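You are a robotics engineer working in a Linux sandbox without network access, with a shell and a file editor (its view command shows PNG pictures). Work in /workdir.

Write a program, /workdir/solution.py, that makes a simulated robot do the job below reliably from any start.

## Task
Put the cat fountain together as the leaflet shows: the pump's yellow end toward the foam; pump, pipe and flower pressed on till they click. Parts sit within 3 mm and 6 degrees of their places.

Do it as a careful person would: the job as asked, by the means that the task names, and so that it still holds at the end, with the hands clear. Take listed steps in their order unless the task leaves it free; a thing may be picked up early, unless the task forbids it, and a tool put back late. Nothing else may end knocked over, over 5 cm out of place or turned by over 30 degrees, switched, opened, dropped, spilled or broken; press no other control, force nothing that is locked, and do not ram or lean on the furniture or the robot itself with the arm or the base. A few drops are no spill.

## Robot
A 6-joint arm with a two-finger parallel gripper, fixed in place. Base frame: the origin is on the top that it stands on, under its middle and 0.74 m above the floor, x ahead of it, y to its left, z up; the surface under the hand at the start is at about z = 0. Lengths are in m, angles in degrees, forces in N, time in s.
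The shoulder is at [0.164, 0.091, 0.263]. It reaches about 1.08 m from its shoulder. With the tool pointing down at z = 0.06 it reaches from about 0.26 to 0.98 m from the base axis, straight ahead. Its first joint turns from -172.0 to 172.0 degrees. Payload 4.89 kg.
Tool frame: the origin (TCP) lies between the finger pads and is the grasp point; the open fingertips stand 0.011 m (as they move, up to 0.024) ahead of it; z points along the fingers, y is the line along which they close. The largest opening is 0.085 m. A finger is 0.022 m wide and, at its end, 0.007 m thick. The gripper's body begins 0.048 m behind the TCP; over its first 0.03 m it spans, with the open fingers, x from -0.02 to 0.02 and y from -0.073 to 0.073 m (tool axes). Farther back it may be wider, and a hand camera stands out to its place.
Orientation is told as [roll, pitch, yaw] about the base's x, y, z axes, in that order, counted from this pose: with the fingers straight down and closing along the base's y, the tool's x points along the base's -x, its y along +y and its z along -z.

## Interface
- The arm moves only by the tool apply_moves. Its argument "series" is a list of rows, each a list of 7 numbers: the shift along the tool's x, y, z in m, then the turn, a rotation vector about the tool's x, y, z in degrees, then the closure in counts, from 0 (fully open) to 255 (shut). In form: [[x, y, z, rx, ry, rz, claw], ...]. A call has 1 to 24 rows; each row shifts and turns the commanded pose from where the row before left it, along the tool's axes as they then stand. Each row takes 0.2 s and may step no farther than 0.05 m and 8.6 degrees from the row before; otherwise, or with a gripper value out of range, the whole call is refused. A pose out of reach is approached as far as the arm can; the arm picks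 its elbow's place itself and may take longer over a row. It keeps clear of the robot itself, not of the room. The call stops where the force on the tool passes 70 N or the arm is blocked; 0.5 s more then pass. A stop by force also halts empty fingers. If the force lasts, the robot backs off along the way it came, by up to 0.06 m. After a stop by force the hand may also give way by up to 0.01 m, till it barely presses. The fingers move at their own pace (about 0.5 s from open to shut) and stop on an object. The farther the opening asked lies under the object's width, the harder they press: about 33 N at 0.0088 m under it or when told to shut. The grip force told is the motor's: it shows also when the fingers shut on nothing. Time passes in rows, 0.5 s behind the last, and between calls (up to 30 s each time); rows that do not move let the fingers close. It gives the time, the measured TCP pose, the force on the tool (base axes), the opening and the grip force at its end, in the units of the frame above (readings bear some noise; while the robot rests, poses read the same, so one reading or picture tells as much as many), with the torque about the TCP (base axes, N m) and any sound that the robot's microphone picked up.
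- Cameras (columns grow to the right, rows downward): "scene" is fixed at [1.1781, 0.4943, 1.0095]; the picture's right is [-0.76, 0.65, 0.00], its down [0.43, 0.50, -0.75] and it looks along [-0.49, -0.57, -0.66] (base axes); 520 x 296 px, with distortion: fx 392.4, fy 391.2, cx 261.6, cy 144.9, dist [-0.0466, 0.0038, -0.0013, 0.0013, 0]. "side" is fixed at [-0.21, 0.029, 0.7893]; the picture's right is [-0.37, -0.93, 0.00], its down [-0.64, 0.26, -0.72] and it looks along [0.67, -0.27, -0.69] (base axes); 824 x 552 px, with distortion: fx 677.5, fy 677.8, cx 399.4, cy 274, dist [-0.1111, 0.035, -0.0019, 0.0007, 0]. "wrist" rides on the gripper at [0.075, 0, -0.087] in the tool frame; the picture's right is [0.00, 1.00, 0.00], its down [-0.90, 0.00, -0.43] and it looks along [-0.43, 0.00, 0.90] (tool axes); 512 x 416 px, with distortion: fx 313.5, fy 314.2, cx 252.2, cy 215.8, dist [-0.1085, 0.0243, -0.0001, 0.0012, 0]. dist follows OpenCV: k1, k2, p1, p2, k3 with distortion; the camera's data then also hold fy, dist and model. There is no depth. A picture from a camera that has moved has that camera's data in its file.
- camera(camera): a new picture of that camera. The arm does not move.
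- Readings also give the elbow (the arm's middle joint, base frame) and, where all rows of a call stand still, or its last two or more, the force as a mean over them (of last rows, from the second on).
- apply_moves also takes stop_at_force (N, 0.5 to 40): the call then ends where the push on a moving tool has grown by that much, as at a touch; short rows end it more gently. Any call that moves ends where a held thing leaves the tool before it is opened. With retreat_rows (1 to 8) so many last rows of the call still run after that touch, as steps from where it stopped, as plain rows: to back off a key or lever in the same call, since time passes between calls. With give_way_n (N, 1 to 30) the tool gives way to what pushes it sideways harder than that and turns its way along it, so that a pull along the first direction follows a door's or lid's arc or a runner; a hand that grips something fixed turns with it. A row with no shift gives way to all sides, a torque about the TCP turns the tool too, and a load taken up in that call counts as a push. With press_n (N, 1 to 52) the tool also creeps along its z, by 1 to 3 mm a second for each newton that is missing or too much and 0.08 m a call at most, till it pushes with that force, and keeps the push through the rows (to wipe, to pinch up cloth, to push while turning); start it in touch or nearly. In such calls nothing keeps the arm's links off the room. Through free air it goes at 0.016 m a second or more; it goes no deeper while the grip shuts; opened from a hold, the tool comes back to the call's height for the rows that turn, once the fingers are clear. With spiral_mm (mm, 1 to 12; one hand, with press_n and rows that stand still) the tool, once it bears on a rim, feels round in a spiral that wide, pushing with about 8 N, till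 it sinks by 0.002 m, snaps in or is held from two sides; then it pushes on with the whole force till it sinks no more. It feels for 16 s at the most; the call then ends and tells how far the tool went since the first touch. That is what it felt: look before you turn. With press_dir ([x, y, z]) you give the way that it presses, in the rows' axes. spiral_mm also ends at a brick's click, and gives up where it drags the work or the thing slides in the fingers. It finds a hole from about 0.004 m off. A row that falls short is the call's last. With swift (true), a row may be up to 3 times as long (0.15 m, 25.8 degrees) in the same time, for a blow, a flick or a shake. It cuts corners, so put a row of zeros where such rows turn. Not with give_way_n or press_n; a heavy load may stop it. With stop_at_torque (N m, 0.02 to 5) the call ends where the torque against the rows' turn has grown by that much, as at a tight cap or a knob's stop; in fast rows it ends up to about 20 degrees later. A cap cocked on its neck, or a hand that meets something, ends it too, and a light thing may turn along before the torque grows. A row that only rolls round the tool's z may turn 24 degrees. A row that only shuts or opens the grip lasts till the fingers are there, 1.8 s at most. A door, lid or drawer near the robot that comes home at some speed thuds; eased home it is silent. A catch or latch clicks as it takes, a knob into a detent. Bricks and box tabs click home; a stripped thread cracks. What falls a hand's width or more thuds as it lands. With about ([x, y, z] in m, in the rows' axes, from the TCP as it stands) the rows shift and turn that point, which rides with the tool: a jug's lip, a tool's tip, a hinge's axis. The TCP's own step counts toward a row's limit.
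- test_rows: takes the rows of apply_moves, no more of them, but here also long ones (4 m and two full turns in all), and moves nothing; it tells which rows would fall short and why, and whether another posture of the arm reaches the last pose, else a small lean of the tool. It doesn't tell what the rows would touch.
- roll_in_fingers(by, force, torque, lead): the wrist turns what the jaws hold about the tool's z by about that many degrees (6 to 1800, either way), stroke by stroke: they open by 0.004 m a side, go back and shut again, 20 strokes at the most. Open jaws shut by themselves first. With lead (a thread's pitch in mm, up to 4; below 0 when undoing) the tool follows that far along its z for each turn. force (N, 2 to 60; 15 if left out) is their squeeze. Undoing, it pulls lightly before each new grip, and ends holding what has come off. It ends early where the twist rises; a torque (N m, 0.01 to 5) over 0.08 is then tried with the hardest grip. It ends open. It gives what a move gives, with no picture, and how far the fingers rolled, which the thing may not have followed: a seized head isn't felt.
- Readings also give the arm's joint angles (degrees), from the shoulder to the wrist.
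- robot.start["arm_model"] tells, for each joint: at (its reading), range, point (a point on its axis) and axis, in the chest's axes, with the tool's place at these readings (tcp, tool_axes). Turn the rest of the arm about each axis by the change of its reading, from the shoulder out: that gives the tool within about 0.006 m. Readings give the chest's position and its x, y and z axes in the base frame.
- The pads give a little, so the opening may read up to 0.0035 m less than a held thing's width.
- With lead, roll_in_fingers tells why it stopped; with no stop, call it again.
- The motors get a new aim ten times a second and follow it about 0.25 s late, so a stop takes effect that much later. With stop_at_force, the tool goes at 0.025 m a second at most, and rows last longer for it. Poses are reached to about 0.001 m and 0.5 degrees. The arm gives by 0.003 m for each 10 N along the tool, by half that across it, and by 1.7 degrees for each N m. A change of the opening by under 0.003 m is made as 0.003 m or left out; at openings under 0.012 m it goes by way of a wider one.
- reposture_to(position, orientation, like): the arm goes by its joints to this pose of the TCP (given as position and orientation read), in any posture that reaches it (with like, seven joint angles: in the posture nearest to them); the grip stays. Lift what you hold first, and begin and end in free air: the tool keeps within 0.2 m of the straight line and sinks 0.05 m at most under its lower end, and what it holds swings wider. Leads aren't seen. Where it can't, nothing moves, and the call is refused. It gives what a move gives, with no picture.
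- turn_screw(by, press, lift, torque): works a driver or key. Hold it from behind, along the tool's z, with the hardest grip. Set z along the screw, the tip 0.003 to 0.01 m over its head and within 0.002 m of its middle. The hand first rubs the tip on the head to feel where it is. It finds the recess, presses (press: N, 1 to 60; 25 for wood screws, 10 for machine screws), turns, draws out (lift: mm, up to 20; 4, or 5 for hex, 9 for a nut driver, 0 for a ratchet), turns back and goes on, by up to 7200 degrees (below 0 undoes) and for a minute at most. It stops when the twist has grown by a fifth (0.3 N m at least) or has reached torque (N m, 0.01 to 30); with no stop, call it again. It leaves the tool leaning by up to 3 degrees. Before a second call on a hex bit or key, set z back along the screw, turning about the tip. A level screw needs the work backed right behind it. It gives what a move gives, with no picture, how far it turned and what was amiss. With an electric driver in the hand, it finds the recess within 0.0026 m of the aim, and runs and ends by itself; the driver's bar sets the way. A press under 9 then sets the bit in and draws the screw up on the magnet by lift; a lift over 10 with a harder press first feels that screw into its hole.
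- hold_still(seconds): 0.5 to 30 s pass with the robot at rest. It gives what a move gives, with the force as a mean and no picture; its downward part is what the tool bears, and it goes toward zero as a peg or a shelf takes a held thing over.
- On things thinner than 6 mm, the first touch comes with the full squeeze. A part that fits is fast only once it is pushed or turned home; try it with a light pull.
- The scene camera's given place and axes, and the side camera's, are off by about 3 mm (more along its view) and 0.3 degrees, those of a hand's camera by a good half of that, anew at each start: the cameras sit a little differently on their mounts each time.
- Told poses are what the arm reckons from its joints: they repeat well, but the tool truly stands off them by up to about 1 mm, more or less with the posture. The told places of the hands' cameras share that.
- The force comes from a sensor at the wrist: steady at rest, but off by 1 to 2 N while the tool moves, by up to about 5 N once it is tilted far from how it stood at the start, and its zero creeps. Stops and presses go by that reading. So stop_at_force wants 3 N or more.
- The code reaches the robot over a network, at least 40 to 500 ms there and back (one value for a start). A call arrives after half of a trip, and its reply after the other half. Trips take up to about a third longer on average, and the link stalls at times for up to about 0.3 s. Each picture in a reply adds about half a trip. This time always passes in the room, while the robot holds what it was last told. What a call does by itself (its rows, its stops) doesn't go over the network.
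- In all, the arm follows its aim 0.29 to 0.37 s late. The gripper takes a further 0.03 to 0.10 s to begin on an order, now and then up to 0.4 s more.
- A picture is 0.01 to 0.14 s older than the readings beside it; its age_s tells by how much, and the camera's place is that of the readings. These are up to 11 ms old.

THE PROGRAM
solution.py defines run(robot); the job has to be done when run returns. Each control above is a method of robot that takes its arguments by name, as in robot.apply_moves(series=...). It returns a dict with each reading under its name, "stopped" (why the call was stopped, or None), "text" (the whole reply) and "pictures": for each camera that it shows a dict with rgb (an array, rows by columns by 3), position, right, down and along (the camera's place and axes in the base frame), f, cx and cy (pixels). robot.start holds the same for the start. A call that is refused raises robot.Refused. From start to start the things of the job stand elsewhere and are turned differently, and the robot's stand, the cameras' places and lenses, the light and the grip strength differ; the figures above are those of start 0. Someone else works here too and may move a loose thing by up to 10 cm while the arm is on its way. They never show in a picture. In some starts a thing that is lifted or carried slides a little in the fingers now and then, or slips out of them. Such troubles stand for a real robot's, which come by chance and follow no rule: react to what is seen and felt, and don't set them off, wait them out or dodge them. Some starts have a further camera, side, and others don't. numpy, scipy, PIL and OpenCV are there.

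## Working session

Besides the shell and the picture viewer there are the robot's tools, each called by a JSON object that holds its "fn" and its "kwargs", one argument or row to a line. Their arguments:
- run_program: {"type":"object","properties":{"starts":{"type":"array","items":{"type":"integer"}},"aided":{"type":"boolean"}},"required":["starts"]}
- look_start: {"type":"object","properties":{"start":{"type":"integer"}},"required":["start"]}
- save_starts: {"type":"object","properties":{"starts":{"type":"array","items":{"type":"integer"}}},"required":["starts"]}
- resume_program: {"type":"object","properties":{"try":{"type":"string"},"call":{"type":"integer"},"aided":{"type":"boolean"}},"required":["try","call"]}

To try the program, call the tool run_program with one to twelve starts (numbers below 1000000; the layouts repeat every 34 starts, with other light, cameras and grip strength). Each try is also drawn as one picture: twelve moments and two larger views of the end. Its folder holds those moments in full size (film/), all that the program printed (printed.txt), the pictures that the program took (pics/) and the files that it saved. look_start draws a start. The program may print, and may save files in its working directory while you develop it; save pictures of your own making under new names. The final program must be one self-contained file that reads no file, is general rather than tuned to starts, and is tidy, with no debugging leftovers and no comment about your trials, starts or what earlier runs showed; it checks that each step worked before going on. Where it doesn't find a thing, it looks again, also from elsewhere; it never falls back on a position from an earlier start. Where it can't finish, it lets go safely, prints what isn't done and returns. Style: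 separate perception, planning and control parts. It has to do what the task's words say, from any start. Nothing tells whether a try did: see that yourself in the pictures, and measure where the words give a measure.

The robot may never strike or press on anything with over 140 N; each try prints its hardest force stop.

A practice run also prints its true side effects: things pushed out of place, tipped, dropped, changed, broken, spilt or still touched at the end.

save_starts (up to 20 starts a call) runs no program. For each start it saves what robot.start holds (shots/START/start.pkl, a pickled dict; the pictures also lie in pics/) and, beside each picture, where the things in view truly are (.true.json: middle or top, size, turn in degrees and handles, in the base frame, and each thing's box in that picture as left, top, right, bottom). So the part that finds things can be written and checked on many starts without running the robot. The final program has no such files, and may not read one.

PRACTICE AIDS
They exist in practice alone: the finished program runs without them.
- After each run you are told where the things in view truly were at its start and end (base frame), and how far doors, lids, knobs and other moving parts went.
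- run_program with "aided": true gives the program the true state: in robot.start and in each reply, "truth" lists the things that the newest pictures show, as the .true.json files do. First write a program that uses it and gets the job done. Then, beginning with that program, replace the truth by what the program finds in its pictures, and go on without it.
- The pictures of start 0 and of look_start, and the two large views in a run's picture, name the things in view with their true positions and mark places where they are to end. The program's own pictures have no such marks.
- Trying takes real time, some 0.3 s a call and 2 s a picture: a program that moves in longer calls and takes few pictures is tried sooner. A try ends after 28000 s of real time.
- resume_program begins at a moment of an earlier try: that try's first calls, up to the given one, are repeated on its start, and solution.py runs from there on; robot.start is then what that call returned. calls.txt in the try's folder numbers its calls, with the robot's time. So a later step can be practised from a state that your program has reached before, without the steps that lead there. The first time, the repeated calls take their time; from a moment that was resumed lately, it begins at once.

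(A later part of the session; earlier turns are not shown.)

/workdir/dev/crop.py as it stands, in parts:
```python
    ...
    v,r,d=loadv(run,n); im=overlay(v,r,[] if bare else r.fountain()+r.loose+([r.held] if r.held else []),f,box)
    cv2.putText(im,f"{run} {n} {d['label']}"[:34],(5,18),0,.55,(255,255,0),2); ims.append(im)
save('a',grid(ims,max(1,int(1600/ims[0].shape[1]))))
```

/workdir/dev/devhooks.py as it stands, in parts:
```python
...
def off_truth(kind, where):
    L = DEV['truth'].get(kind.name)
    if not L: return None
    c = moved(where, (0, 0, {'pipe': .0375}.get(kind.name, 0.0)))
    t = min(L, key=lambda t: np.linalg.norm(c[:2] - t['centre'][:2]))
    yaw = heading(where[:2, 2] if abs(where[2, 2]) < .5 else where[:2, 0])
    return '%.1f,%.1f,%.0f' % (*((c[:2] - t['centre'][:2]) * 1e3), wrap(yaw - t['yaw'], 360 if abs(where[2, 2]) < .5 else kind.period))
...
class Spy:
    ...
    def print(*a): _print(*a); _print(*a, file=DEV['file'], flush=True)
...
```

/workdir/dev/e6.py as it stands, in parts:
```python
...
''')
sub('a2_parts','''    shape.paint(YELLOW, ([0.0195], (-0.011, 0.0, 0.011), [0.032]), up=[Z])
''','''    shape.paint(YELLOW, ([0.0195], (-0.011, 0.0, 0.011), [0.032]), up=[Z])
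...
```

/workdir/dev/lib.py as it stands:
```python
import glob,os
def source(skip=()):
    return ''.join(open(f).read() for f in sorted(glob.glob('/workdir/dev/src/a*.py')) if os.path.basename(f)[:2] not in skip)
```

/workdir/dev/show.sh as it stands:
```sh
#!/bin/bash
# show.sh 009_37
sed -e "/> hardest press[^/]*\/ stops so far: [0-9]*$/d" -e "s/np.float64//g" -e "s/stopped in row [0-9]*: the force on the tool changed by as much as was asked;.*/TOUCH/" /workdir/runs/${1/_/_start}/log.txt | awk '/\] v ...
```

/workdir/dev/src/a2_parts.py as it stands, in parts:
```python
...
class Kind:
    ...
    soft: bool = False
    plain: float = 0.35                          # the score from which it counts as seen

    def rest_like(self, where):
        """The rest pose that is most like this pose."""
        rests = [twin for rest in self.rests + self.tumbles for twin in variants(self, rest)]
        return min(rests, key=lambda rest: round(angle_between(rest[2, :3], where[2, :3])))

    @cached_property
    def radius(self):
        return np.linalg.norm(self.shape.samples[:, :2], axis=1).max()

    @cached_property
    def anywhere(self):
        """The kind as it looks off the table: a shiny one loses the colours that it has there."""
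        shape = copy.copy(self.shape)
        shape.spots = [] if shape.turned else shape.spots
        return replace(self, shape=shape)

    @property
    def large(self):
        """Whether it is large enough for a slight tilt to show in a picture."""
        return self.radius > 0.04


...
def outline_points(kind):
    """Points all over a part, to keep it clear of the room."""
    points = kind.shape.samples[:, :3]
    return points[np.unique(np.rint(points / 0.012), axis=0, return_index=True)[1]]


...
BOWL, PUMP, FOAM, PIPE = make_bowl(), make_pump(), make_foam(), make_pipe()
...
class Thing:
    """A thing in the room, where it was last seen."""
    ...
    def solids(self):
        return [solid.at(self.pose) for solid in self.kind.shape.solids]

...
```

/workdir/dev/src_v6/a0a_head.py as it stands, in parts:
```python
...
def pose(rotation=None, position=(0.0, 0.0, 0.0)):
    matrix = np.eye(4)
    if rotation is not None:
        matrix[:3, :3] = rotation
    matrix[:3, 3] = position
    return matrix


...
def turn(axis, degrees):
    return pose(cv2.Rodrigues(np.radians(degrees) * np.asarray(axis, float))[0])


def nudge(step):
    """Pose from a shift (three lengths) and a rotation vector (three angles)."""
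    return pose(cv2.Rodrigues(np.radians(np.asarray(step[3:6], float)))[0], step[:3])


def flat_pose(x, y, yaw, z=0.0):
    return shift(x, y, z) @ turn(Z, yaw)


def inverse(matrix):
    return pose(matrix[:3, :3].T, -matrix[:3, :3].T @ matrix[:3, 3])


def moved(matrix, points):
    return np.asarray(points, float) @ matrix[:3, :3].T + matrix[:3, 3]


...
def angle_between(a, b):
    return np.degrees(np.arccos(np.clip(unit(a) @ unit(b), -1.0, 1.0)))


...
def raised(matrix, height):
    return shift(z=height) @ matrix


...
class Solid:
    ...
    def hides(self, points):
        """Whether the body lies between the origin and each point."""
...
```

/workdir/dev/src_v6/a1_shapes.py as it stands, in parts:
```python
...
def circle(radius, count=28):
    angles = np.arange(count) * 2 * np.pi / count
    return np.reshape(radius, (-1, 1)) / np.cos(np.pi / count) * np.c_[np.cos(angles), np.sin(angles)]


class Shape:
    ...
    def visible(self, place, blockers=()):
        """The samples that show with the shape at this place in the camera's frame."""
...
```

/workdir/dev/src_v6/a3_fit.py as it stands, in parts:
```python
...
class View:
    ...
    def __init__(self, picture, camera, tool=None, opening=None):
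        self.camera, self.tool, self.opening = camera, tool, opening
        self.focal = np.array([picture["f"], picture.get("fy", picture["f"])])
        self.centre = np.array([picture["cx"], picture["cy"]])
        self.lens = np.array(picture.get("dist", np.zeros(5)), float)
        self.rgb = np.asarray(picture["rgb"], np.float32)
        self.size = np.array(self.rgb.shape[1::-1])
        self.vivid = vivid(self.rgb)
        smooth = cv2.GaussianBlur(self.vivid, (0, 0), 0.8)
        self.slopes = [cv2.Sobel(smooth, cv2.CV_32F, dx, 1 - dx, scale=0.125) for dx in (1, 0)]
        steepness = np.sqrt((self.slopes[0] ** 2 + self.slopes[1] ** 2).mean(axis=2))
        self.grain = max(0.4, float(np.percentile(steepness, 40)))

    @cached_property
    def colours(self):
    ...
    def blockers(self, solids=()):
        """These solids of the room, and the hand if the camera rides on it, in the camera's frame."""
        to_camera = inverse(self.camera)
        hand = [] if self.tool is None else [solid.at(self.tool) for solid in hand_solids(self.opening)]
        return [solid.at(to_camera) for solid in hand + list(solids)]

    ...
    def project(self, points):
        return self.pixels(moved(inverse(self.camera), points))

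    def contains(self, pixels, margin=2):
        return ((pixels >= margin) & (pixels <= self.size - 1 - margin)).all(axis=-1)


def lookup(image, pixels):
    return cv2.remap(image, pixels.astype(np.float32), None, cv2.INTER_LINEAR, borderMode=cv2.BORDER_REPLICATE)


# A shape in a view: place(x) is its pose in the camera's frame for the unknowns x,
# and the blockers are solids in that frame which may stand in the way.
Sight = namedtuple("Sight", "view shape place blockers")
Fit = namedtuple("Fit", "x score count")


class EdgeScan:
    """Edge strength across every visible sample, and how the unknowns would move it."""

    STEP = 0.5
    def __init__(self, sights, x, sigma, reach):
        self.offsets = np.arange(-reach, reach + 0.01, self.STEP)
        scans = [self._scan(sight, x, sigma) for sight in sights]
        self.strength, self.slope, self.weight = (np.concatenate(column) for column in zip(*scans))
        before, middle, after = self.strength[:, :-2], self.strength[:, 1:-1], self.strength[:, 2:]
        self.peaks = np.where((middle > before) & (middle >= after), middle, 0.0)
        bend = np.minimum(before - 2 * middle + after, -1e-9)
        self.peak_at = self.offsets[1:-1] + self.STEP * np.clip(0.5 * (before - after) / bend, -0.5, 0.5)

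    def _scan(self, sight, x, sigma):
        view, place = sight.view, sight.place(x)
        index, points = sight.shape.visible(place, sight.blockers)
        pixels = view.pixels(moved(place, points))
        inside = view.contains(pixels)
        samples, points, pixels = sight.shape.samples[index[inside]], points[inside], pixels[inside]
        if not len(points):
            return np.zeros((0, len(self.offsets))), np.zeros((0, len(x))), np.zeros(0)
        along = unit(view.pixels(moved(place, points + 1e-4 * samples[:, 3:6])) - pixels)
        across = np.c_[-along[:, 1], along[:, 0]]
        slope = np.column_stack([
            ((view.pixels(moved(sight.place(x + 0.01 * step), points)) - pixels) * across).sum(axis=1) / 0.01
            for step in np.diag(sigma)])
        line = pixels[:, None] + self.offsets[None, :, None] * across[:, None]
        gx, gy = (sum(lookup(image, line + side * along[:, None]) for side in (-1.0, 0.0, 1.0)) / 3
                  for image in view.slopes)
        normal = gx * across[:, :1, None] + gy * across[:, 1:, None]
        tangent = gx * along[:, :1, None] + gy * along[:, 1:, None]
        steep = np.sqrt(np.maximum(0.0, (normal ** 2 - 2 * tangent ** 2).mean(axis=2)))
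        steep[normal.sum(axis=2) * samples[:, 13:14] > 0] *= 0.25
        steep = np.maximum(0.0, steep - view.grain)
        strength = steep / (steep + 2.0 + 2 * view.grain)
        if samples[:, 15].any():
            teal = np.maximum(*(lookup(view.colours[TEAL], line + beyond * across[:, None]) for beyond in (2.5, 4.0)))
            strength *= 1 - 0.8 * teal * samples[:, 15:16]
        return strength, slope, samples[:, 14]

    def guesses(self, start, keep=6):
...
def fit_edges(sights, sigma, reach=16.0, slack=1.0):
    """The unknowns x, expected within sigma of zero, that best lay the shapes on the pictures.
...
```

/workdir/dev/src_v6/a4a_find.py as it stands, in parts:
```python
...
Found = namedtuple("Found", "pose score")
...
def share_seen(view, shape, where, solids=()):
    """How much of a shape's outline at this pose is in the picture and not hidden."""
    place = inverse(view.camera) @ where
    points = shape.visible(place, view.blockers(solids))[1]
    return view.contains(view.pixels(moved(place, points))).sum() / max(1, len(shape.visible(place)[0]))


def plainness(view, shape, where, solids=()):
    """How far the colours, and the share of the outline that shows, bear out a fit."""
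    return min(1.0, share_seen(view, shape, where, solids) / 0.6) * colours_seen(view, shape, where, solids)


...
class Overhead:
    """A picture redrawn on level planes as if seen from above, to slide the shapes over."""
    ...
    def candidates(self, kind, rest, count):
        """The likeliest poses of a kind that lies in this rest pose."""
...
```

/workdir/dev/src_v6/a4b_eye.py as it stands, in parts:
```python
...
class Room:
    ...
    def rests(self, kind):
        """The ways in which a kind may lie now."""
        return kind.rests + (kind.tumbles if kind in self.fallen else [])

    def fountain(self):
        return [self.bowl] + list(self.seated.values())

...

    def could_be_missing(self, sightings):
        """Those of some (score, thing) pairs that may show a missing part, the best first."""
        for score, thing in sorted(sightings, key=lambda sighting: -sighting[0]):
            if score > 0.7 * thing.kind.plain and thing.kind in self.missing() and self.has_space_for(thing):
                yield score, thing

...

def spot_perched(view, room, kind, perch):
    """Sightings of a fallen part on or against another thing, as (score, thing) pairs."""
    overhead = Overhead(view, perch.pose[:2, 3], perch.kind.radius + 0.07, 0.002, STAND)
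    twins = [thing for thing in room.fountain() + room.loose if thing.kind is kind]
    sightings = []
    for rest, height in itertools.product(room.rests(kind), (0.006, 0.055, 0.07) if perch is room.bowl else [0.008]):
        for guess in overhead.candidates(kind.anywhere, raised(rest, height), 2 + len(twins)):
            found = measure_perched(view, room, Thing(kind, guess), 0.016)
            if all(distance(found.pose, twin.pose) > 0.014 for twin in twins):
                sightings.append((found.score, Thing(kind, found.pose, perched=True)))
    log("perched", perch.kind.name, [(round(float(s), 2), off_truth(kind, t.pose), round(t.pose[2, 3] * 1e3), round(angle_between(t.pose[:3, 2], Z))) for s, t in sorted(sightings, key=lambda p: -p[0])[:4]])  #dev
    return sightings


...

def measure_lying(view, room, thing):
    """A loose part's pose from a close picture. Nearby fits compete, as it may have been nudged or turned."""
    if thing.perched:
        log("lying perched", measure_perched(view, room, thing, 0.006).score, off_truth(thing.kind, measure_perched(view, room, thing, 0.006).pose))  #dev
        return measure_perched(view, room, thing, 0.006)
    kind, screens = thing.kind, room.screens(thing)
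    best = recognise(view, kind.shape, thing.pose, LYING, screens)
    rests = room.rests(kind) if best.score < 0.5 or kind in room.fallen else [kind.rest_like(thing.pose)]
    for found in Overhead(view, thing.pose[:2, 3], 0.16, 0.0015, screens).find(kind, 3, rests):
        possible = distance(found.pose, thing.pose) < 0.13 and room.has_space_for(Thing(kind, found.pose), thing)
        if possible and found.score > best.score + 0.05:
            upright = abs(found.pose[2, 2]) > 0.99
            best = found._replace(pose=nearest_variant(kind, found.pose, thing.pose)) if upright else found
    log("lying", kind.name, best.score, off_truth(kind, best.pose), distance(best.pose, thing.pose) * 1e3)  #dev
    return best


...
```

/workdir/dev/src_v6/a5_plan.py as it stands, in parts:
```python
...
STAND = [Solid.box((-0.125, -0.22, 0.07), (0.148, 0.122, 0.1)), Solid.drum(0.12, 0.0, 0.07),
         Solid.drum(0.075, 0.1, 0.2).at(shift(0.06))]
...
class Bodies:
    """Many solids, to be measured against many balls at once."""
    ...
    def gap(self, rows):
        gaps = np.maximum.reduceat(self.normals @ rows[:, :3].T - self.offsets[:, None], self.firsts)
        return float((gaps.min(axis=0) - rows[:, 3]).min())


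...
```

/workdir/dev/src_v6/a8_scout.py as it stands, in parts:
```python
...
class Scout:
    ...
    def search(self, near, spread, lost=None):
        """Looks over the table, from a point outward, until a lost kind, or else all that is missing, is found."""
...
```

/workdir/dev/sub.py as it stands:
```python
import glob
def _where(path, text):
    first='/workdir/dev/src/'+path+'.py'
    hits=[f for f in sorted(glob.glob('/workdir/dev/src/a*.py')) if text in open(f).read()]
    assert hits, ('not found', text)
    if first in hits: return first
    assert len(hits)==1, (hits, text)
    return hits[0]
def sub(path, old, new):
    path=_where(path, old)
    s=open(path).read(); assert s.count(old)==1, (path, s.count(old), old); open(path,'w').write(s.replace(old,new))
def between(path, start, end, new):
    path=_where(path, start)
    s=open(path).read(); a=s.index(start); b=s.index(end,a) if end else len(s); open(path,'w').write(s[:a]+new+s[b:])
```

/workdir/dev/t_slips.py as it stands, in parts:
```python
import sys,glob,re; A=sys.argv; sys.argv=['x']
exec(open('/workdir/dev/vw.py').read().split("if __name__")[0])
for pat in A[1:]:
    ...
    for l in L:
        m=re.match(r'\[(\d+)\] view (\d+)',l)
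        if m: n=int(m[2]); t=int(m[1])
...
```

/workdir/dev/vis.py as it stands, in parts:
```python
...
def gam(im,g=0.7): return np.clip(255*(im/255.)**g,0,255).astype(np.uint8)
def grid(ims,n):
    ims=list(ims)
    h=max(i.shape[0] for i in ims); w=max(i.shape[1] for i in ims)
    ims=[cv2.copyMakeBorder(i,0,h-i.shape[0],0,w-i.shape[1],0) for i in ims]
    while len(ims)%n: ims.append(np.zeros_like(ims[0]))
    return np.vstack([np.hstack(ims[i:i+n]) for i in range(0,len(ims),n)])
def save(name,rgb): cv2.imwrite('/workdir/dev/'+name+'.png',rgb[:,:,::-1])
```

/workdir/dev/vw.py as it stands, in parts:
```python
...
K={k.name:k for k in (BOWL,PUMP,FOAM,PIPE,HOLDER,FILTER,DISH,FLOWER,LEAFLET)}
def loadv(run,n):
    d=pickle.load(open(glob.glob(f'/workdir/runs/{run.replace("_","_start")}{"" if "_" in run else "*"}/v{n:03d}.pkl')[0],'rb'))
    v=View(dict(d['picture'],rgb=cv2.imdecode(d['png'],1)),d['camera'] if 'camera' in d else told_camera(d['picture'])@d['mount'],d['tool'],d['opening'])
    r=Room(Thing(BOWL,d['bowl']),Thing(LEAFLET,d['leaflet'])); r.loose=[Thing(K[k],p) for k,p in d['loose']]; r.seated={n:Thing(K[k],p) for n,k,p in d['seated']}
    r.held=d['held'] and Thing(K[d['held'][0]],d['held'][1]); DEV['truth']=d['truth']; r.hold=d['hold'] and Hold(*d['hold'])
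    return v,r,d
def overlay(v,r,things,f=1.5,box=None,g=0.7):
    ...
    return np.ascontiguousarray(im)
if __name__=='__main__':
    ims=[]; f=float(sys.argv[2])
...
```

```bash
cd /workdir/dev; for r in 87:24,40 88:19,34 89:157,190 90:113,126; do echo == $r; ./show.sh 031_${r%:*} | sed -n ${r#*:}p | cut -c1-220; done
cat > e.py <<'E'
import sys; sys.argv=['x']
exec(open('/workdir/dev/vw.py').read().split("if __name__")[0])
def log(*a): pass
ims=[]
import re
for run,kind,key in (('031_87','pump','DROP pump'),('031_88','pump','DROP pump'),('031_89','dish','DROP dish'),('031_90','pipe','DROP pipe')):
    L=open('/workdir/runs/'+run.replace('_','_start')+'/log.txt').read(); i=L.index(key); n0=int(re.search(r'view (\d+)',L[i:])[1]); got=0
    for n in range(n0,n0+25):
        v,r,d=loadv(run,n); t=d['truth'][kind][0]; c=np.array(t['centre']); u=v.project(c)
        if v.contains(u,70) and got<3 and not np.any([s.hides(moved(inverse(v.camera),c[None])) for s in v.blockers()]):
            im=overlay(v,r,[],1.0); cv2.circle(im,tuple(u.astype(int)),3,(255,0,0),-1); cv2.putText(im,f'{run} {n}',(5,18),0,.6,(255,255,0),2); ims.append(im); got+=1; print(run,n,t)
    ims+=[ims[-1]*0]*(3-got)
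save('a',grid(ims,3))
E
python3 e.py
```

```text
== 87:24,40
v12 [86] held pump fast [ 0.31 -0.13  0.04] [ 0.   -0.15  0.07] [0.78 0.8  0.79 0.79 0.81]
[90] DROP pump r [ 0.21 -0.51  0.11] 0.11 from bowl [-0.    0.02]
pump: stress drop
v13 [96] spot []
[96] missing ['pump'] 0.13
v14 [100] lying flower 0.69 0.1,-1.0,-0 2.0
[100] lying foam 0.78 -1.5,1.0,1 1.76
[100] lying filter 0.83 0.7,-0.0,0 1.26
[100] spot []
[100] missing ['pump'] 0.13
v15 [105] lying flower 0.77 0.6,1.1,0 2.2
[105] lying filter 0.84 0.5,-0.0,-0 0.93
[105] lying holder 0.72 -0.1,0.4,-0 0.7
[105] spot []
[105] missing ['pump'] 0.13
v16 [111] spot []
[111] missing ['pump'] 0.13
== 88:19,34
v10 [70] held pump fast [-0.58 -0.04 -0.01] [-0.    0.14  0.02] [0.63 0.64 0.62 0.63 0.65]
[72] DROP pump r [ 0.36 -0.35  0.09] 0.11 from bowl [-0.01  0.23]
[73]    > heard: thud
pump: stress drop
v11 [78] leaflet [ 0.18  0.32 -0.12] 0.68 108
[78] lying dish 0.44 -0.6,-0.5,1 0.51
[78] spot []
[78] missing ['pump'] 0.13
v12 [83] lying foam 0.6 0.3,0.7,-0 1.02
[83] lying flower 0.71 -0.0,-1.2,0 1.45
[83] lying filter 0.78 -0.2,0.2,-0 0.31
[83] lying dish 0.35 -0.4,-0.4,0 0.36
[83] spot [('pump', 0.5, '3.3,5.7,1'), ('pump', 0.37, '-5.0,-13.2,177')]
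[83] missing ['pump'] 0.13
v13 [88] lying foam 0.66 0.6,0.3,0 0.45
[88] spot [('pump', 0.28, '-565.4,102.7,-106'), ('pump', 0.25, '-133.6,-45.6,-145'), ('pump', 0.22, '-123.1,-68.2,32')]
== 89:157,190
v66 [457] held filter fast [0.14 0.49 0.09] [-0.02 -0.08  0.01] [0.7 0.7 0.7 0.7 0.7]
[462] DROP second filter r [ 0.59 -0.21  0.13] 0.22 from bowl [-0.07  0.08]
second filter: stress drop
v67 [468] lying dish 0.6 -0.0,0.1,0 1.11
[468] spot [('filter', 0.7, '0.3,0.2,-0'), ('filter', 0.7, '0.3,0.2,-0'), ('filter', 0.31, '17.9,9.0,180'), ('filter', 0.28, '34.3,-4.8,175')]
[468] missing [] 0.13
[468] PLAN second filter False 4.42 55.01 35.0
v68 [477] lying filter 0.75 0.4,0.6,-0 0.41
v69 [481] lying filter 0.77 0.9,0.5,-0 0.5
[488] gripped 0.04 0.04 24.5
v70 [491] held filter fast [ 0.64  0.57 -0.  ] [-0.01  0.05 -0.19] [0.73 0.72 0.73 0.73 0.73]
v71 [495] held filter fast [0.08 0.2  0.32] [ 0.08  0.07 -0.03] [0.55 0.55 0.55 0.56 0.56]
[500]    > TOUCH
[503] PLAN second filter False 2.47 55.0 35.0
v72 [510] lying filter 0.63 -4.0,6.9,-90 0.57
v73 [514] lying filter 0.61 -3.7,6.9,-89 0.23
[521] gripped 0.04 0.04 25.1
v74 [523] held filter fast [ 0.04  0.51 -0.1 ] [0.04 0.14 0.2 ] [0.62 0.62 0.63 0.63 0.64]
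v75 [530] held filter fast [0.26 0.55 0.02] [-0.07  0.31  0.01] [0.69 0.69 0.69 0.69 0.7 ]
[534]    > TOUCH
[537] PLAN second filter True 0.3 0.0 0.0
v76 [540] lying filter 0.83 -0.5,0.4,-0 0.39
v77 [544] lying filter 0.81 -0.4,0.1,-0 0.31
[551] gripped 0.04 0.04 25.1
v78 [553] held filter fast [ 0.23  0.49 -0.05] [-0.02 -0.05 -0.05] [0.73 0.73 0.73 0.73 0.73]
v79 [558] held filter fast [ 0.25  0.45 -0.11] [-0.    0.05 -0.1 ] [0.68 0.68 0.68 0.68 0.68]
[558] fountain [ 1.35  0.37 -0.12  0.33] 0.57 540 -1.4,0.8,-0
v80 [561] held filter fast [ 0.24  0.46 -0.09] [-0.01  0.08 -0.1 ] [0.73 0.73 0.73 0.73 0.73]
[561] fountain [-0.19 -0.1   0.01  0.24] 0.54 505 -1.2,0.8,-0
[566]    > TOUCH
[566] touch filter [ 0.18 -0.06  0.15] [ 0.18 -0.01 -0.19] [ 0.1 -0.3  1. ] True
v81 [571] fountain [-0.09  0.08  0.01  0.28] 0.63 1130 -1.2,0.6,-0
[571] CHECK second filter [-0.55 -0.5   0.  ] [ 0.    0.   -0.18] 0.78 [-0.55 -0.52 -0.11] [-0.06 -0.01 -0.19] 0.78 False
[571] PLAN dish True 0.1 0.05 0.0
== 90:113,126
v48 [353] held pipe fast [ 0.37  0.15 -0.11] [-0.    0.11  0.24] [0.64 0.64 0.65 0.66 0.66]
[356] DROP pipe r [ 0.23 -0.72  0.06] 41.35 from bowl [-0.29 -0.01]
pipe: stress drop
v49 [363] lying flower 0.81 -1.5,-0.6,0 1.47
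[363] spot []
[363] missing ['pipe'] 0.13
v50 [367] lying filter 0.82 -0.4,-0.7,-0 2.06
[367] lying holder 0.73 -0.4,-0.0,0 1.01
[367] spot []
[367] missing ['pipe'] 0.13
v51 [373] spot []
[373] missing ['pipe'] 0.13
v52 [379] spot []
[379] missing ['pipe'] 0.13
031_87 13 {'name': 'fountain pump', 'centre': [0.213, -0.504, 0.032], 'size': [0.048, 0.036, 0.04], 'yaw': -8.0, 'tilt': 17, 'foot_top_z': [0.006, 0.057]}
031_88 11 {'name': 'fountain pump', 'centre': [0.364, -0.343, 0.029], 'size': [0.048, 0.036, 0.04], 'yaw': -89.0, 'tilt': 0, 'foot_top_z': [0.009, 0.049]}
031_88 12 {'name': 'fountain pump', 'centre': [0.364, -0.343, 0.029], 'size': [0.048, 0.036, 0.04], 'yaw': -89.0, 'tilt': 0, 'foot_top_z': [0.009, 0.049]}
031_88 35 {'name': 'fountain pump', 'centre': [0.364, -0.343, 0.029], 'size': [0.048, 0.036, 0.04], 'yaw': -89.0, 'tilt': 0, 'foot_top_z': [0.009, 0.049]}
031_89 85 {'name': 'drinking dish', 'centre': [0.583, -0.26, 0.052], 'size': [0.2, 0.15, 0.034], 'yaw': 155.0, 'tilt': 33, 'foot_top_z': [-0.003, 0.107]}
031_89 105 {'name': 'drinking dish', 'centre': [0.583, -0.26, 0.052], 'size': [0.2, 0.15, 0.034], 'yaw': 155.0, 'tilt': 33, 'foot_top_z': [-0.003, 0.107]}
031_90 50 {'name': 'riser pipe', 'centre': [0.306, -0.732, 0.016], 'size': [0.024, 0.024, 0.075], 'yaw': 130.0, 'tilt': 93, 'foot_top_z': [-0.001, 0.034]}
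```

View /workdir/dev/a.png

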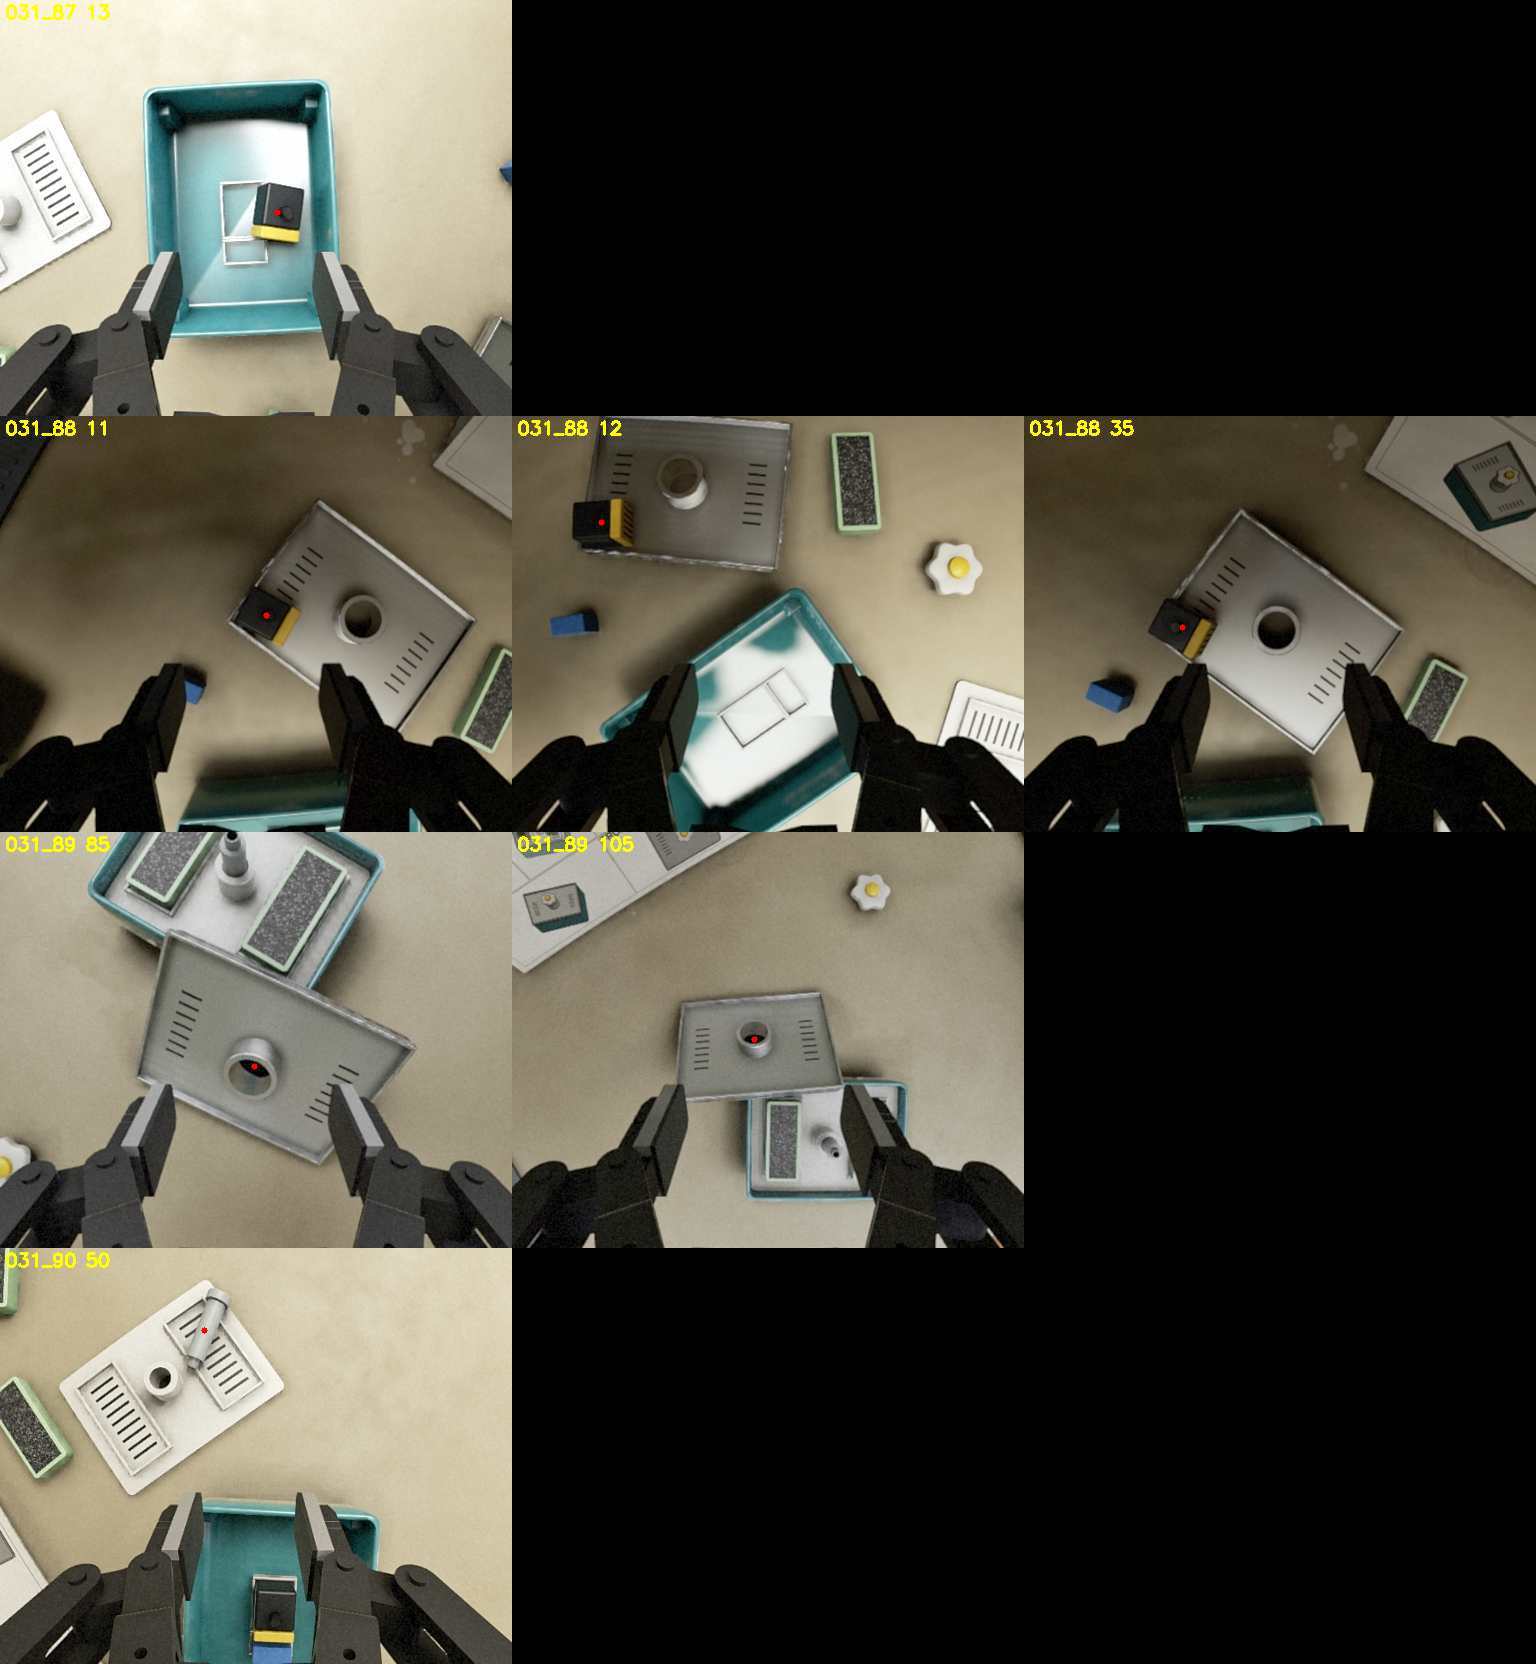

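```bash
cd /workdir/dev; cp -r src src_v7; cat > e1.py <<'E'
from sub import *
sub('a3_fit','''        self.grain = max(0.4, float(np.percentile(steepness, 40)))
''','''        self.grain = max(0.4, float(np.percentile(steepness, 40)))
        self.ignored = None
''')
sub('a3_fit','''    def contains(self, pixels, margin=2):
        return ((pixels >= margin) & (pixels <= self.size - 1 - margin)).all(axis=-1)
''','''    def contains(self, pixels, margin=2):
        return ((pixels >= margin) & (pixels <= self.size - 1 - margin)).all(axis=-1) & self.heeds(pixels)

    def heeds(self, pixels):
        if self.ignored is None:
            return np.ones(pixels.shape[:-1], bool)
        at = np.rint(np.clip(pixels, 0, self.size - 1)).astype(int)
        return ~self.ignored[at[..., 1], at[..., 0]]

    def without(self, pixels):
        """A copy that ignores what lies close to these pixels."""
        view, away = copy.copy(self), np.ones(self.rgb.shape[:2], bool)
        at = np.rint(pixels[self.contains(pixels)]).astype(int)
        away[at[:, 1], at[:, 0]] = False
        view.ignored = ndimage.distance_transform_edt(away) < 2.5
        return view
''')
sub('a3_fit','''        self.strength, self.slope, self.weight = (np.concatenate(column) for column in zip(*scans))
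        before, middle, after = self.strength[:, :-2], self.strength[:, 1:-1], self.strength[:, 2:]
        self.peaks = np.where((middle > before) & (middle >= after), middle, 0.0)
''','''        strength, heeded, self.slope, self.weight = (np.concatenate(column) for column in zip(*scans))
        before, middle, after = strength[:, :-2], strength[:, 1:-1], strength[:, 2:]
        self.strength = strength * heeded
        self.peaks = np.where((middle > before) & (middle >= after), self.strength[:, 1:-1], 0.0)
''')
sub('a3_fit','''            return np.zeros((0, len(self.offsets))), np.zeros((0, len(x))), np.zeros(0)
''','''            return *np.zeros((2, 0, len(self.offsets))), np.zeros((0, len(x))), np.zeros(0)
''')
sub('a3_fit','''        return strength, slope, samples[:, 14]
''','''        return strength, view.heeds(line), slope, samples[:, 14]
''')
between('a4b_eye','def spot_perched(','def measure_lying(','''def unexplained(view, room):
    """The view without the edges of the known things, so that they cannot pass for a missing part's."""
    pixels = []
    for thing in room.fountain() + room.loose:
        place = inverse(view.camera) @ thing.pose
        index, points = thing.kind.shape.visible(place, view.blockers(room.screens(thing)))
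        pixels += [view.pixels(moved(place, points + along * thing.kind.shape.samples[index, 3:6]))
                   for along in (-0.001, 0.0, 0.001)]
    return view.without(np.vstack(pixels))


def spot_perched(view, room, kind, centre):
    """Sightings of a fallen part on or against another thing, as (score, thing) pairs."""
    view, cell = unexplained(view, room), 0.003 if kind.large else 0.002
    searches = [(Overhead(view, centre, 0.25, cell, STAND + room.leaflet.solids()), 0.004)]
    if kind.radius > 0.09 or "filter holder" in room.seated:
        searches.append((Overhead(view, room.bowl.pose[:2, 3], 0.11, cell), 0.06))
    things = [Thing(kind, guess, perched=True) for overhead, height in searches
              for rest in room.rests(kind) + kind.leans
              for guess in overhead.candidates(kind.anywhere, raised(rest, height), 3)]
    found = [measure_perched([view], room, thing) for thing in things if room.bears(thing, 0.02)]
    found = sorted(found, key=lambda sighting: -sighting.score)[:4]
    found = [measure_perched([view], room, Thing(kind, where), tilts=True) for where, _ in found]
    log("perched", [(round(float(s), 2), off_truth(kind, p), round(p[2, 3] * 1e3), round(angle_between(p[:3, 2], Z))) for p, s in found])  #dev
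    return [(score, Thing(kind, where, perched=True)) for where, score in found]


def measure_perched(views, room, thing, tilts=False):
    """The pose of a part that may lie anyhow, from pictures taken from one or more sides."""
    shape, screens = thing.kind.anywhere.shape, STAND + room.leaflet.solids() + room.bowl.solids()
    pivot = pose(position=thing.middle())
    lean = min(20.0, np.degrees(0.016 / thing.kind.radius))
    turns = [turn(axis, angle) for axis in (X, Y) for angle in (lean, -lean) if tilts]

    def fit_from(after):
        sights = [Sight(view, shape, lambda x, before=inverse(view.camera) @ pivot: before @ nudge(x) @ after,
                        view.blockers(screens)) for view in views]
        fit = fit_edges(sights, (0.003, 0.003, 0.005, lean / 3, lean / 3, 4.0), 16.0, 1.3)
        where = pivot @ nudge(fit.x) @ after
        return Found(where, fit.score * np.mean([plainness(view, shape, where, screens) for view in views]))

    return max((fit_from(lean @ inverse(pivot) @ thing.pose) for lean in [np.eye(4)] + turns),
               key=lambda found: found.score)


''')
sub('a4b_eye','''    def could_be_missing(''','''    def bears(self, thing, reach):
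        """Whether some known thing is within this reach of a part, so that it could hold the part up."""
        points = moved(thing.pose, outline_points(thing.kind))
        others = [solid for other in self.fountain() + self.loose if other is not thing for solid in other.solids()]
        return Bodies(others).gap(np.c_[points, np.zeros(len(points))]) < reach

    def could_be_missing(''')
sub('a2_parts','''    @property
    def large(self):''','''    @cached_property
    def leans(self):
        """Poses in which a large part leans on something, with its lowest point on the table."""
        tilts = [turn(Z, -yaw) @ turn(Y, angle) @ turn(Z, yaw) for angle in (17, 34) for yaw in (0, 50, 90, 130)]
        return [raised(tilted, -moved(tilted, outline_points(self))[:, 2].min()) for tilted in tilts if self.large]

    @property
    def large(self):''')
E
python3 e1.py
cat > t_perch.py <<'E'
import sys,re,time; A=sys.argv; sys.argv=['x']
exec(open('/workdir/dev/vw.py').read().split("if __name__")[0])
def log(*a): pass
CASES=(('031_87','pump','DROP pump'),('031_88','pump','DROP pump'),('031_89','dish','DROP dish'),('031_90','pipe','DROP pipe'))
for run,kind,key in [CASES[int(a)] for a in A[2:]]:
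    L=open('/workdir/runs/'+run.replace('_','_start')+'/log.txt').read(); i=L.index(key); n0=int(re.search(r'view (\d+)',L[i:])[1])
    c=np.array(loadv(run,n0+3)[2]['truth'][kind][0]['centre']); k=K[kind]; print(run,kind,c)
    for n in range(n0,n0+int(A[1])):
        v,r,d=loadv(run,n); r.loose=[t for t in r.loose if t.kind is not k]; r.fallen.add(k); cam=v.camera
        vis=v.contains(v.project(c),20) and not np.any([s.hides(moved(inverse(cam),c[None])) for s in v.blockers()])
        t0=time.time(); S=sorted(spot_perched(v,r,k,cam[:3,3]+cam[:3,2]*(0.03-cam[2,3])/cam[2,2]),key=lambda p:-p[0])
        print(n,'VIS' if vis else '   ',round(time.time()-t0,1),[(round(float(s),2),round(np.linalg.norm(t.middle()[:2]-c[:2])*1e3),round((t.middle()[2]-c[2])*1e3),round(angle_between(t.pose[:3,2],Z))) for s,t in S],flush=True)
E
(OMP_NUM_THREADS=1 python3 t_perch.py 24 0 2 > h1.txt 2>&1 &); OMP_NUM_THREADS=1 python3 t_perch.py 24 1 3 > h2.txt 2>&1; sleep 20; cat h1.txt h2.txt
```

```text
031_87 pump [ 0.21 -0.5   0.03]
13 VIS 2.3 [(0.85, 4, -11, 114), (0.81, 4, -7, 14), (0.8, 8, -9, 85), (0.73, 7, -9, 98)]
14 VIS 2.6 [(0.73, 4, -5, 20), (0.51, 4, -1, 80), (0.47, 4, -10, 87), (0.4, 17, -10, 92)]
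15     2.3 [(0.5, 384, -10, 82), (0.45, 384, -7, 108), (0.3, 378, -15, 16), (0.28, 383, -11, 93)]
16     1.3 []
17     2.7 [(0.41, 293, -9, 107), (0.36, 254, -12, 88), (0.27, 290, -10, 4), (0.24, 291, -15, 84)]
18     1.5 [(0.15, 254, 0, 85), (0.02, 246, -16, 16)]
19     1.7 [(0.1, 337, -9, 112), (0.09, 260, -5, 23)]
20 VIS 2.3 [(0.33, 346, -4, 73), (0.23, 350, -4, 67), (0.14, 334, -13, 110), (0.11, 355, -9, 66)]
21     2.1 [(0.4, 298, -11, 83), (0.39, 295, -7, 64), (0.37, 295, -12, 103), (0.32, 296, -8, 22)]
22     1.9 [(0.18, 372, -9, 92), (0.11, 381, -6, 77), (0.1, 380, -3, 20), (0.07, 376, 1, 106)]
23     1.8 [(0.37, 317, -8, 95), (0.24, 316, -9, 80), (0.11, 329, 3, 108), (0.11, 312, -7, 22)]
24     2.3 [(0.41, 299, -10, 87), (0.39, 297, -8, 94), (0.36, 296, -6, 28), (0.26, 291, -9, 72)]
25     1.6 [(0.22, 406, -1, 89), (0.16, 407, -6, 24)]
26     1.8 [(0.11, 280, 2, 88), (0.06, 263, -11, 69), (0.03, 136, 8, 96), (0.03, 208, -7, 19)]
27     1.2 []
28     2.1 [(0.34, 317, -7, 106), (0.34, 317, -2, 107), (0.15, 345, -9, 110), (0.11, 312, -10, 73)]
29     2.2 [(0.67, 4, -9, 15), (0.53, 4, -7, 99), (0.43, 335, -3, 75), (0.39, 334, -3, 105)]
30     2.2 [(0.49, 268, -4, 104), (0.4, 266, -3, 75), (0.24, 269, -3, 82), (0.24, 271, -6, 84)]
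31     1.9 [(0.53, 290, -6, 100), (0.23, 292, -7, 95), (0.21, 286, -10, 102), (0.11, 280, -7, 99)]
32     2.2 [(0.39, 382, -7, 92), (0.32, 374, -9, 88), (0.24, 378, -7, 93), (0.16, 383, -11, 22)]
33     2.1 [(0.32, 403, -10, 98), (0.19, 402, -10, 100), (0.18, 412, -12, 89), (0.17, 414, -15, 22)]
34     1.1 []
35     1.9 [(0.31, 294, -12, 21), (0.26, 295, -9, 68), (0.25, 294, -11, 91), (0.18, 295, -9, 90)]
36     1.1 []
031_89 dish [ 0.58 -0.26  0.05]
85 VIS 7.1 [(0.63, 3, -2, 33), (0.54, 2, -10, 32), (0.51, 4, -13, 30), (0.34, 6, 20, 37)]
86 VIS 5.3 [(0.47, 9, -19, 24), (0.45, 6, -15, 18), (0.43, 10, 18, 34), (0.41, 10, -14, 19)]
87 VIS 5.0 [(0.75, 3, -4, 33), (0.71, 3, -4, 31), (0.63, 5, -7, 30), (0.39, 14, 25, 39)]
88     5.3 [(0.14, 161, 38, 17), (0.14, 156, 56, 33), (0.13, 138, -1, 31), (0.11, 137, 22, 35)]
89     4.0 [(0.11, 59, 1, 30), (0.1, 21, -9, 21), (0.05, 55, 4, 38), (0.05, 31, -2, 20)]
90     6.0 [(0.08, 161, 16, 34), (0.06, 146, -7, 17), (0.05, 189, 0, 33), (0.04, 183, 22, 34)]
91     2.9 []
92     4.0 [(0.03, 335, -8, 22), (0.02, 187, -6, 15), (0.02, 253, -35, 7), (0.02, 313, -35, 7)]
031_88 pump [ 0.36 -0.34  0.03]
11 VIS 2.8 [(0.72, 5, -3, 97), (0.72, 5, -5, 97), (0.68, 6, -5, 83), (0.63, 5, -5, 3)]
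12 VIS 2.2 [(0.56, 2, -7, 3), (0.51, 2, -14, 90), (0.46, 8, -7, 88), (0.46, 9, -5, 91)]
13     2.2 [(0.22, 148, -7, 90), (0.21, 146, -8, 17), (0.18, 146, -8, 106), (0.16, 148, -7, 3)]
14     1.1 []
15     2.1 [(0.31, 180, -7, 84), (0.27, 178, -9, 91), (0.18, 184, -9, 23), (0.17, 185, -8, 2)]
16     2.0 [(0.05, 315, -7, 109), (0.03, 301, 2, 74), (0.03, 325, -6, 97), (0.02, 405, 6, 105)]
17     2.3 [(0.58, 467, -7, 106), (0.56, 490, -5, 110), (0.49, 487, -6, 88), (0.28, 475, -7, 3)]
18     1.6 [(0.26, 150, 0, 92), (0.08, 152, -4, 19)]
19     1.3 []
20     2.0 [(0.13, 146, -7, 19), (0.09, 137, 5, 105), (0.07, 151, -8, 17), (0.04, 146, -5, 94)]
21     1.8 [(0.07, 209, 7, 98), (0.01, 216, -6, 91)]
22     2.0 []
23     1.6 [(0.22, 575, 6, 89), (0.12, 559, 4, 118)]
24     1.7 [(0.08, 172, -4, 20)]
25     2.4 [(0.33, 238, -3, 92), (0.28, 103, -5, 105), (0.27, 242, -8, 87), (0.25, 238, -6, 87)]
26     1.8 [(0.06, 518, 6, 70), (0.05, 521, -6, 21), (0.05, 514, 5, 78), (0.04, 507, 5, 90)]
27     2.2 [(0.3, 255, -6, 98), (0.24, 33, -6, 5), (0.23, 188, -2, 78), (0.15, 34, -4, 95)]
28     1.2 []
29     1.1 []
30     1.4 [(0.05, 162, 8, 111)]
31     1.2 []
32     1.6 [(0.16, 154, -4, 90), (0.13, 151, -4, 75), (0.1, 164, -7, 102), (0.06, 165, -10, 21)]
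33     0.9 []
34     1.0 []
031_90 pipe [ 0.31 -0.73  0.02]
49     1.4 [(0.23, 147, 16, 21), (0.2, 167, 5, 77), (0.19, 166, 9, 73), (0.11, 184, 24, 18)]
50 VIS 1.2 [(0.38, 188, 0, 74), (0.2, 32, 18, 24), (0.2, 168, -4, 95), (0.18, 67, 16, 5)]
51     0.8 []
52     1.1 [(0.41, 146, 2, 97), (0.27, 157, -1, 87), (0.27, 370, -4, 86), (0.16, 148, 17, 4)]
53     1.1 [(0.26, 156, 17, 25), (0.15, 172, 15, 27), (0.12, 63, 16, 20)]
54     0.7 []
55     1.1 [(0.31, 178, 5, 109), (0.24, 334, 9, 20), (0.24, 190, -1, 100), (0.19, 171, 3, 91)]
56     1.2 [(0.35, 462, -1, 82), (0.25, 382, 15, 1), (0.22, 527, -5, 82), (0.13, 363, 0, 102)]
57     1.2 [(0.33, 348, 1, 83), (0.27, 299, 9, 29), (0.27, 533, -4, 116), (0.2, 544, 10, 17)]
58     0.7 []
59     1.0 [(0.35, 229, -2, 110), (0.35, 238, -1, 113), (0.29, 232, -1, 112)]
60     1.1 [(0.28, 499, -1, 65), (0.24, 460, -9, 71), (0.22, 439, -9, 75)]
61     0.9 [(0.05, 334, 0, 98)]
62     0.9 [(0.32, 395, -2, 81)]
63     1.0 [(0.25, 212, 2, 85), (0.23, 217, -5, 92), (0.16, 225, 21, 25)]
64     0.9 [(0.1, 444, 23, 18), (0.05, 233, -1, 89)]
65     1.3 [(0.41, 189, 0, 107), (0.37, 205, 2, 84), (0.25, 216, 15, 22), (0.25, 197, 12, 25)]
66     1.3 [(0.37, 533, -2, 86), (0.3, 624, -3, 76), (0.29, 542, -5, 106), (0.26, 558, 15, 18)]
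67     0.7 []
68     0.8 [(0.42, 233, -2, 93), (0.38, 237, -3, 90)]
69     0.8 [(0.1, 383, -1, 74)]
70     1.0 [(0.29, 307, -4, 90), (0.25, 127, -2, 88), (0.24, 151, 0, 112), (0.15, 110, 13, 26)]
71     0.8 [(0.09, 176, 16, 19), (0.09, 159, 15, 16)]
72     1.1 [(0.38, 219, 14, 7), (0.31, 219, 14, 8), (0.28, 223, -2, 74), (0.27, 228, -2, 91)]
```

```bash
cd /workdir/dev; cat > e.py <<'E'
import sys; sys.argv=['x']
exec(open('/workdir/dev/vw.py').read().split("if __name__")[0])
def log(*a): pass
ims=[]; c=np.array([0.306, -0.732, 0.016])
for n in range(49,150):
    v,r,d=loadv('031_90',n); r.loose=[t for t in r.loose if t.kind is not PIPE]; u=v.project(c)
    if np.linalg.norm(np.array(d['truth']['pipe'][0]['centre'])-c)>0.005 and n>52: break
    if v.contains(u,50) and not np.any([s.hides(moved(inverse(v.camera),c[None])) for s in v.blockers()]):
        w=unexplained(v,r); x,y=u.astype(int); b=(max(0,x-75),max(0,y-75),x+75,y+75)
        im=gam(v.rgb,1.0); m=im.copy(); m[w.ignored]=(m[w.ignored]*(1,0.5,0.5)).astype(np.uint8)
        for q in (im,m): ims.append(cv2.resize(q[b[1]:b[3],b[0]:b[2]],(390,390),interpolation=cv2.INTER_CUBIC))
        best=max((measure_perched([w],r,Thing(PIPE,flat_pose(*c[:2],yaw,0.005)@PIPE.rests[0])) for yaw in (130,-50)),key=lambda f:f.score)
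        print(n,best.score,Thing(PIPE,best.pose).middle(),share_seen(w,PIPE.shape,best.pose), measure_perched([v],r,Thing(PIPE,best.pose)).score)
save('a',grid(ims[:12],4))
E
python3 e.py
```

```text
50 0.05752934781021396 [ 0.3  -0.72  0.02] 0.39805825242718446 0.16874910120576084
77 0.06754579828164313 [ 0.3  -0.72  0.02] 0.4182692307692308 0.1700222846812928
82 0.10484234840519455 [ 0.3  -0.73  0.01] 0.33 0.3561341601931918
86 0.02312987610409818 [ 0.31 -0.74  0.02] 0.2 0.1373969002928087
101 0.06096519073459524 [ 0.31 -0.74  0.02] 0.3242009132420091 0.18703473120365324
113 0.07434398137798592 [ 0.3  -0.72  0.02] 0.2932692307692308 0.23010630492740886
133 0.03727358064801874 [ 0.3  -0.72  0.02] 0.22772277227722773 0.1232963585548563
144 0.08438245062795457 [ 0.31 -0.74  0.02] 0.42346938775510207 0.11073003409628666
146 0.05386408927960746 [ 0.3  -0.72  0.02] 0.34183673469387754 0.0972536453453493
```

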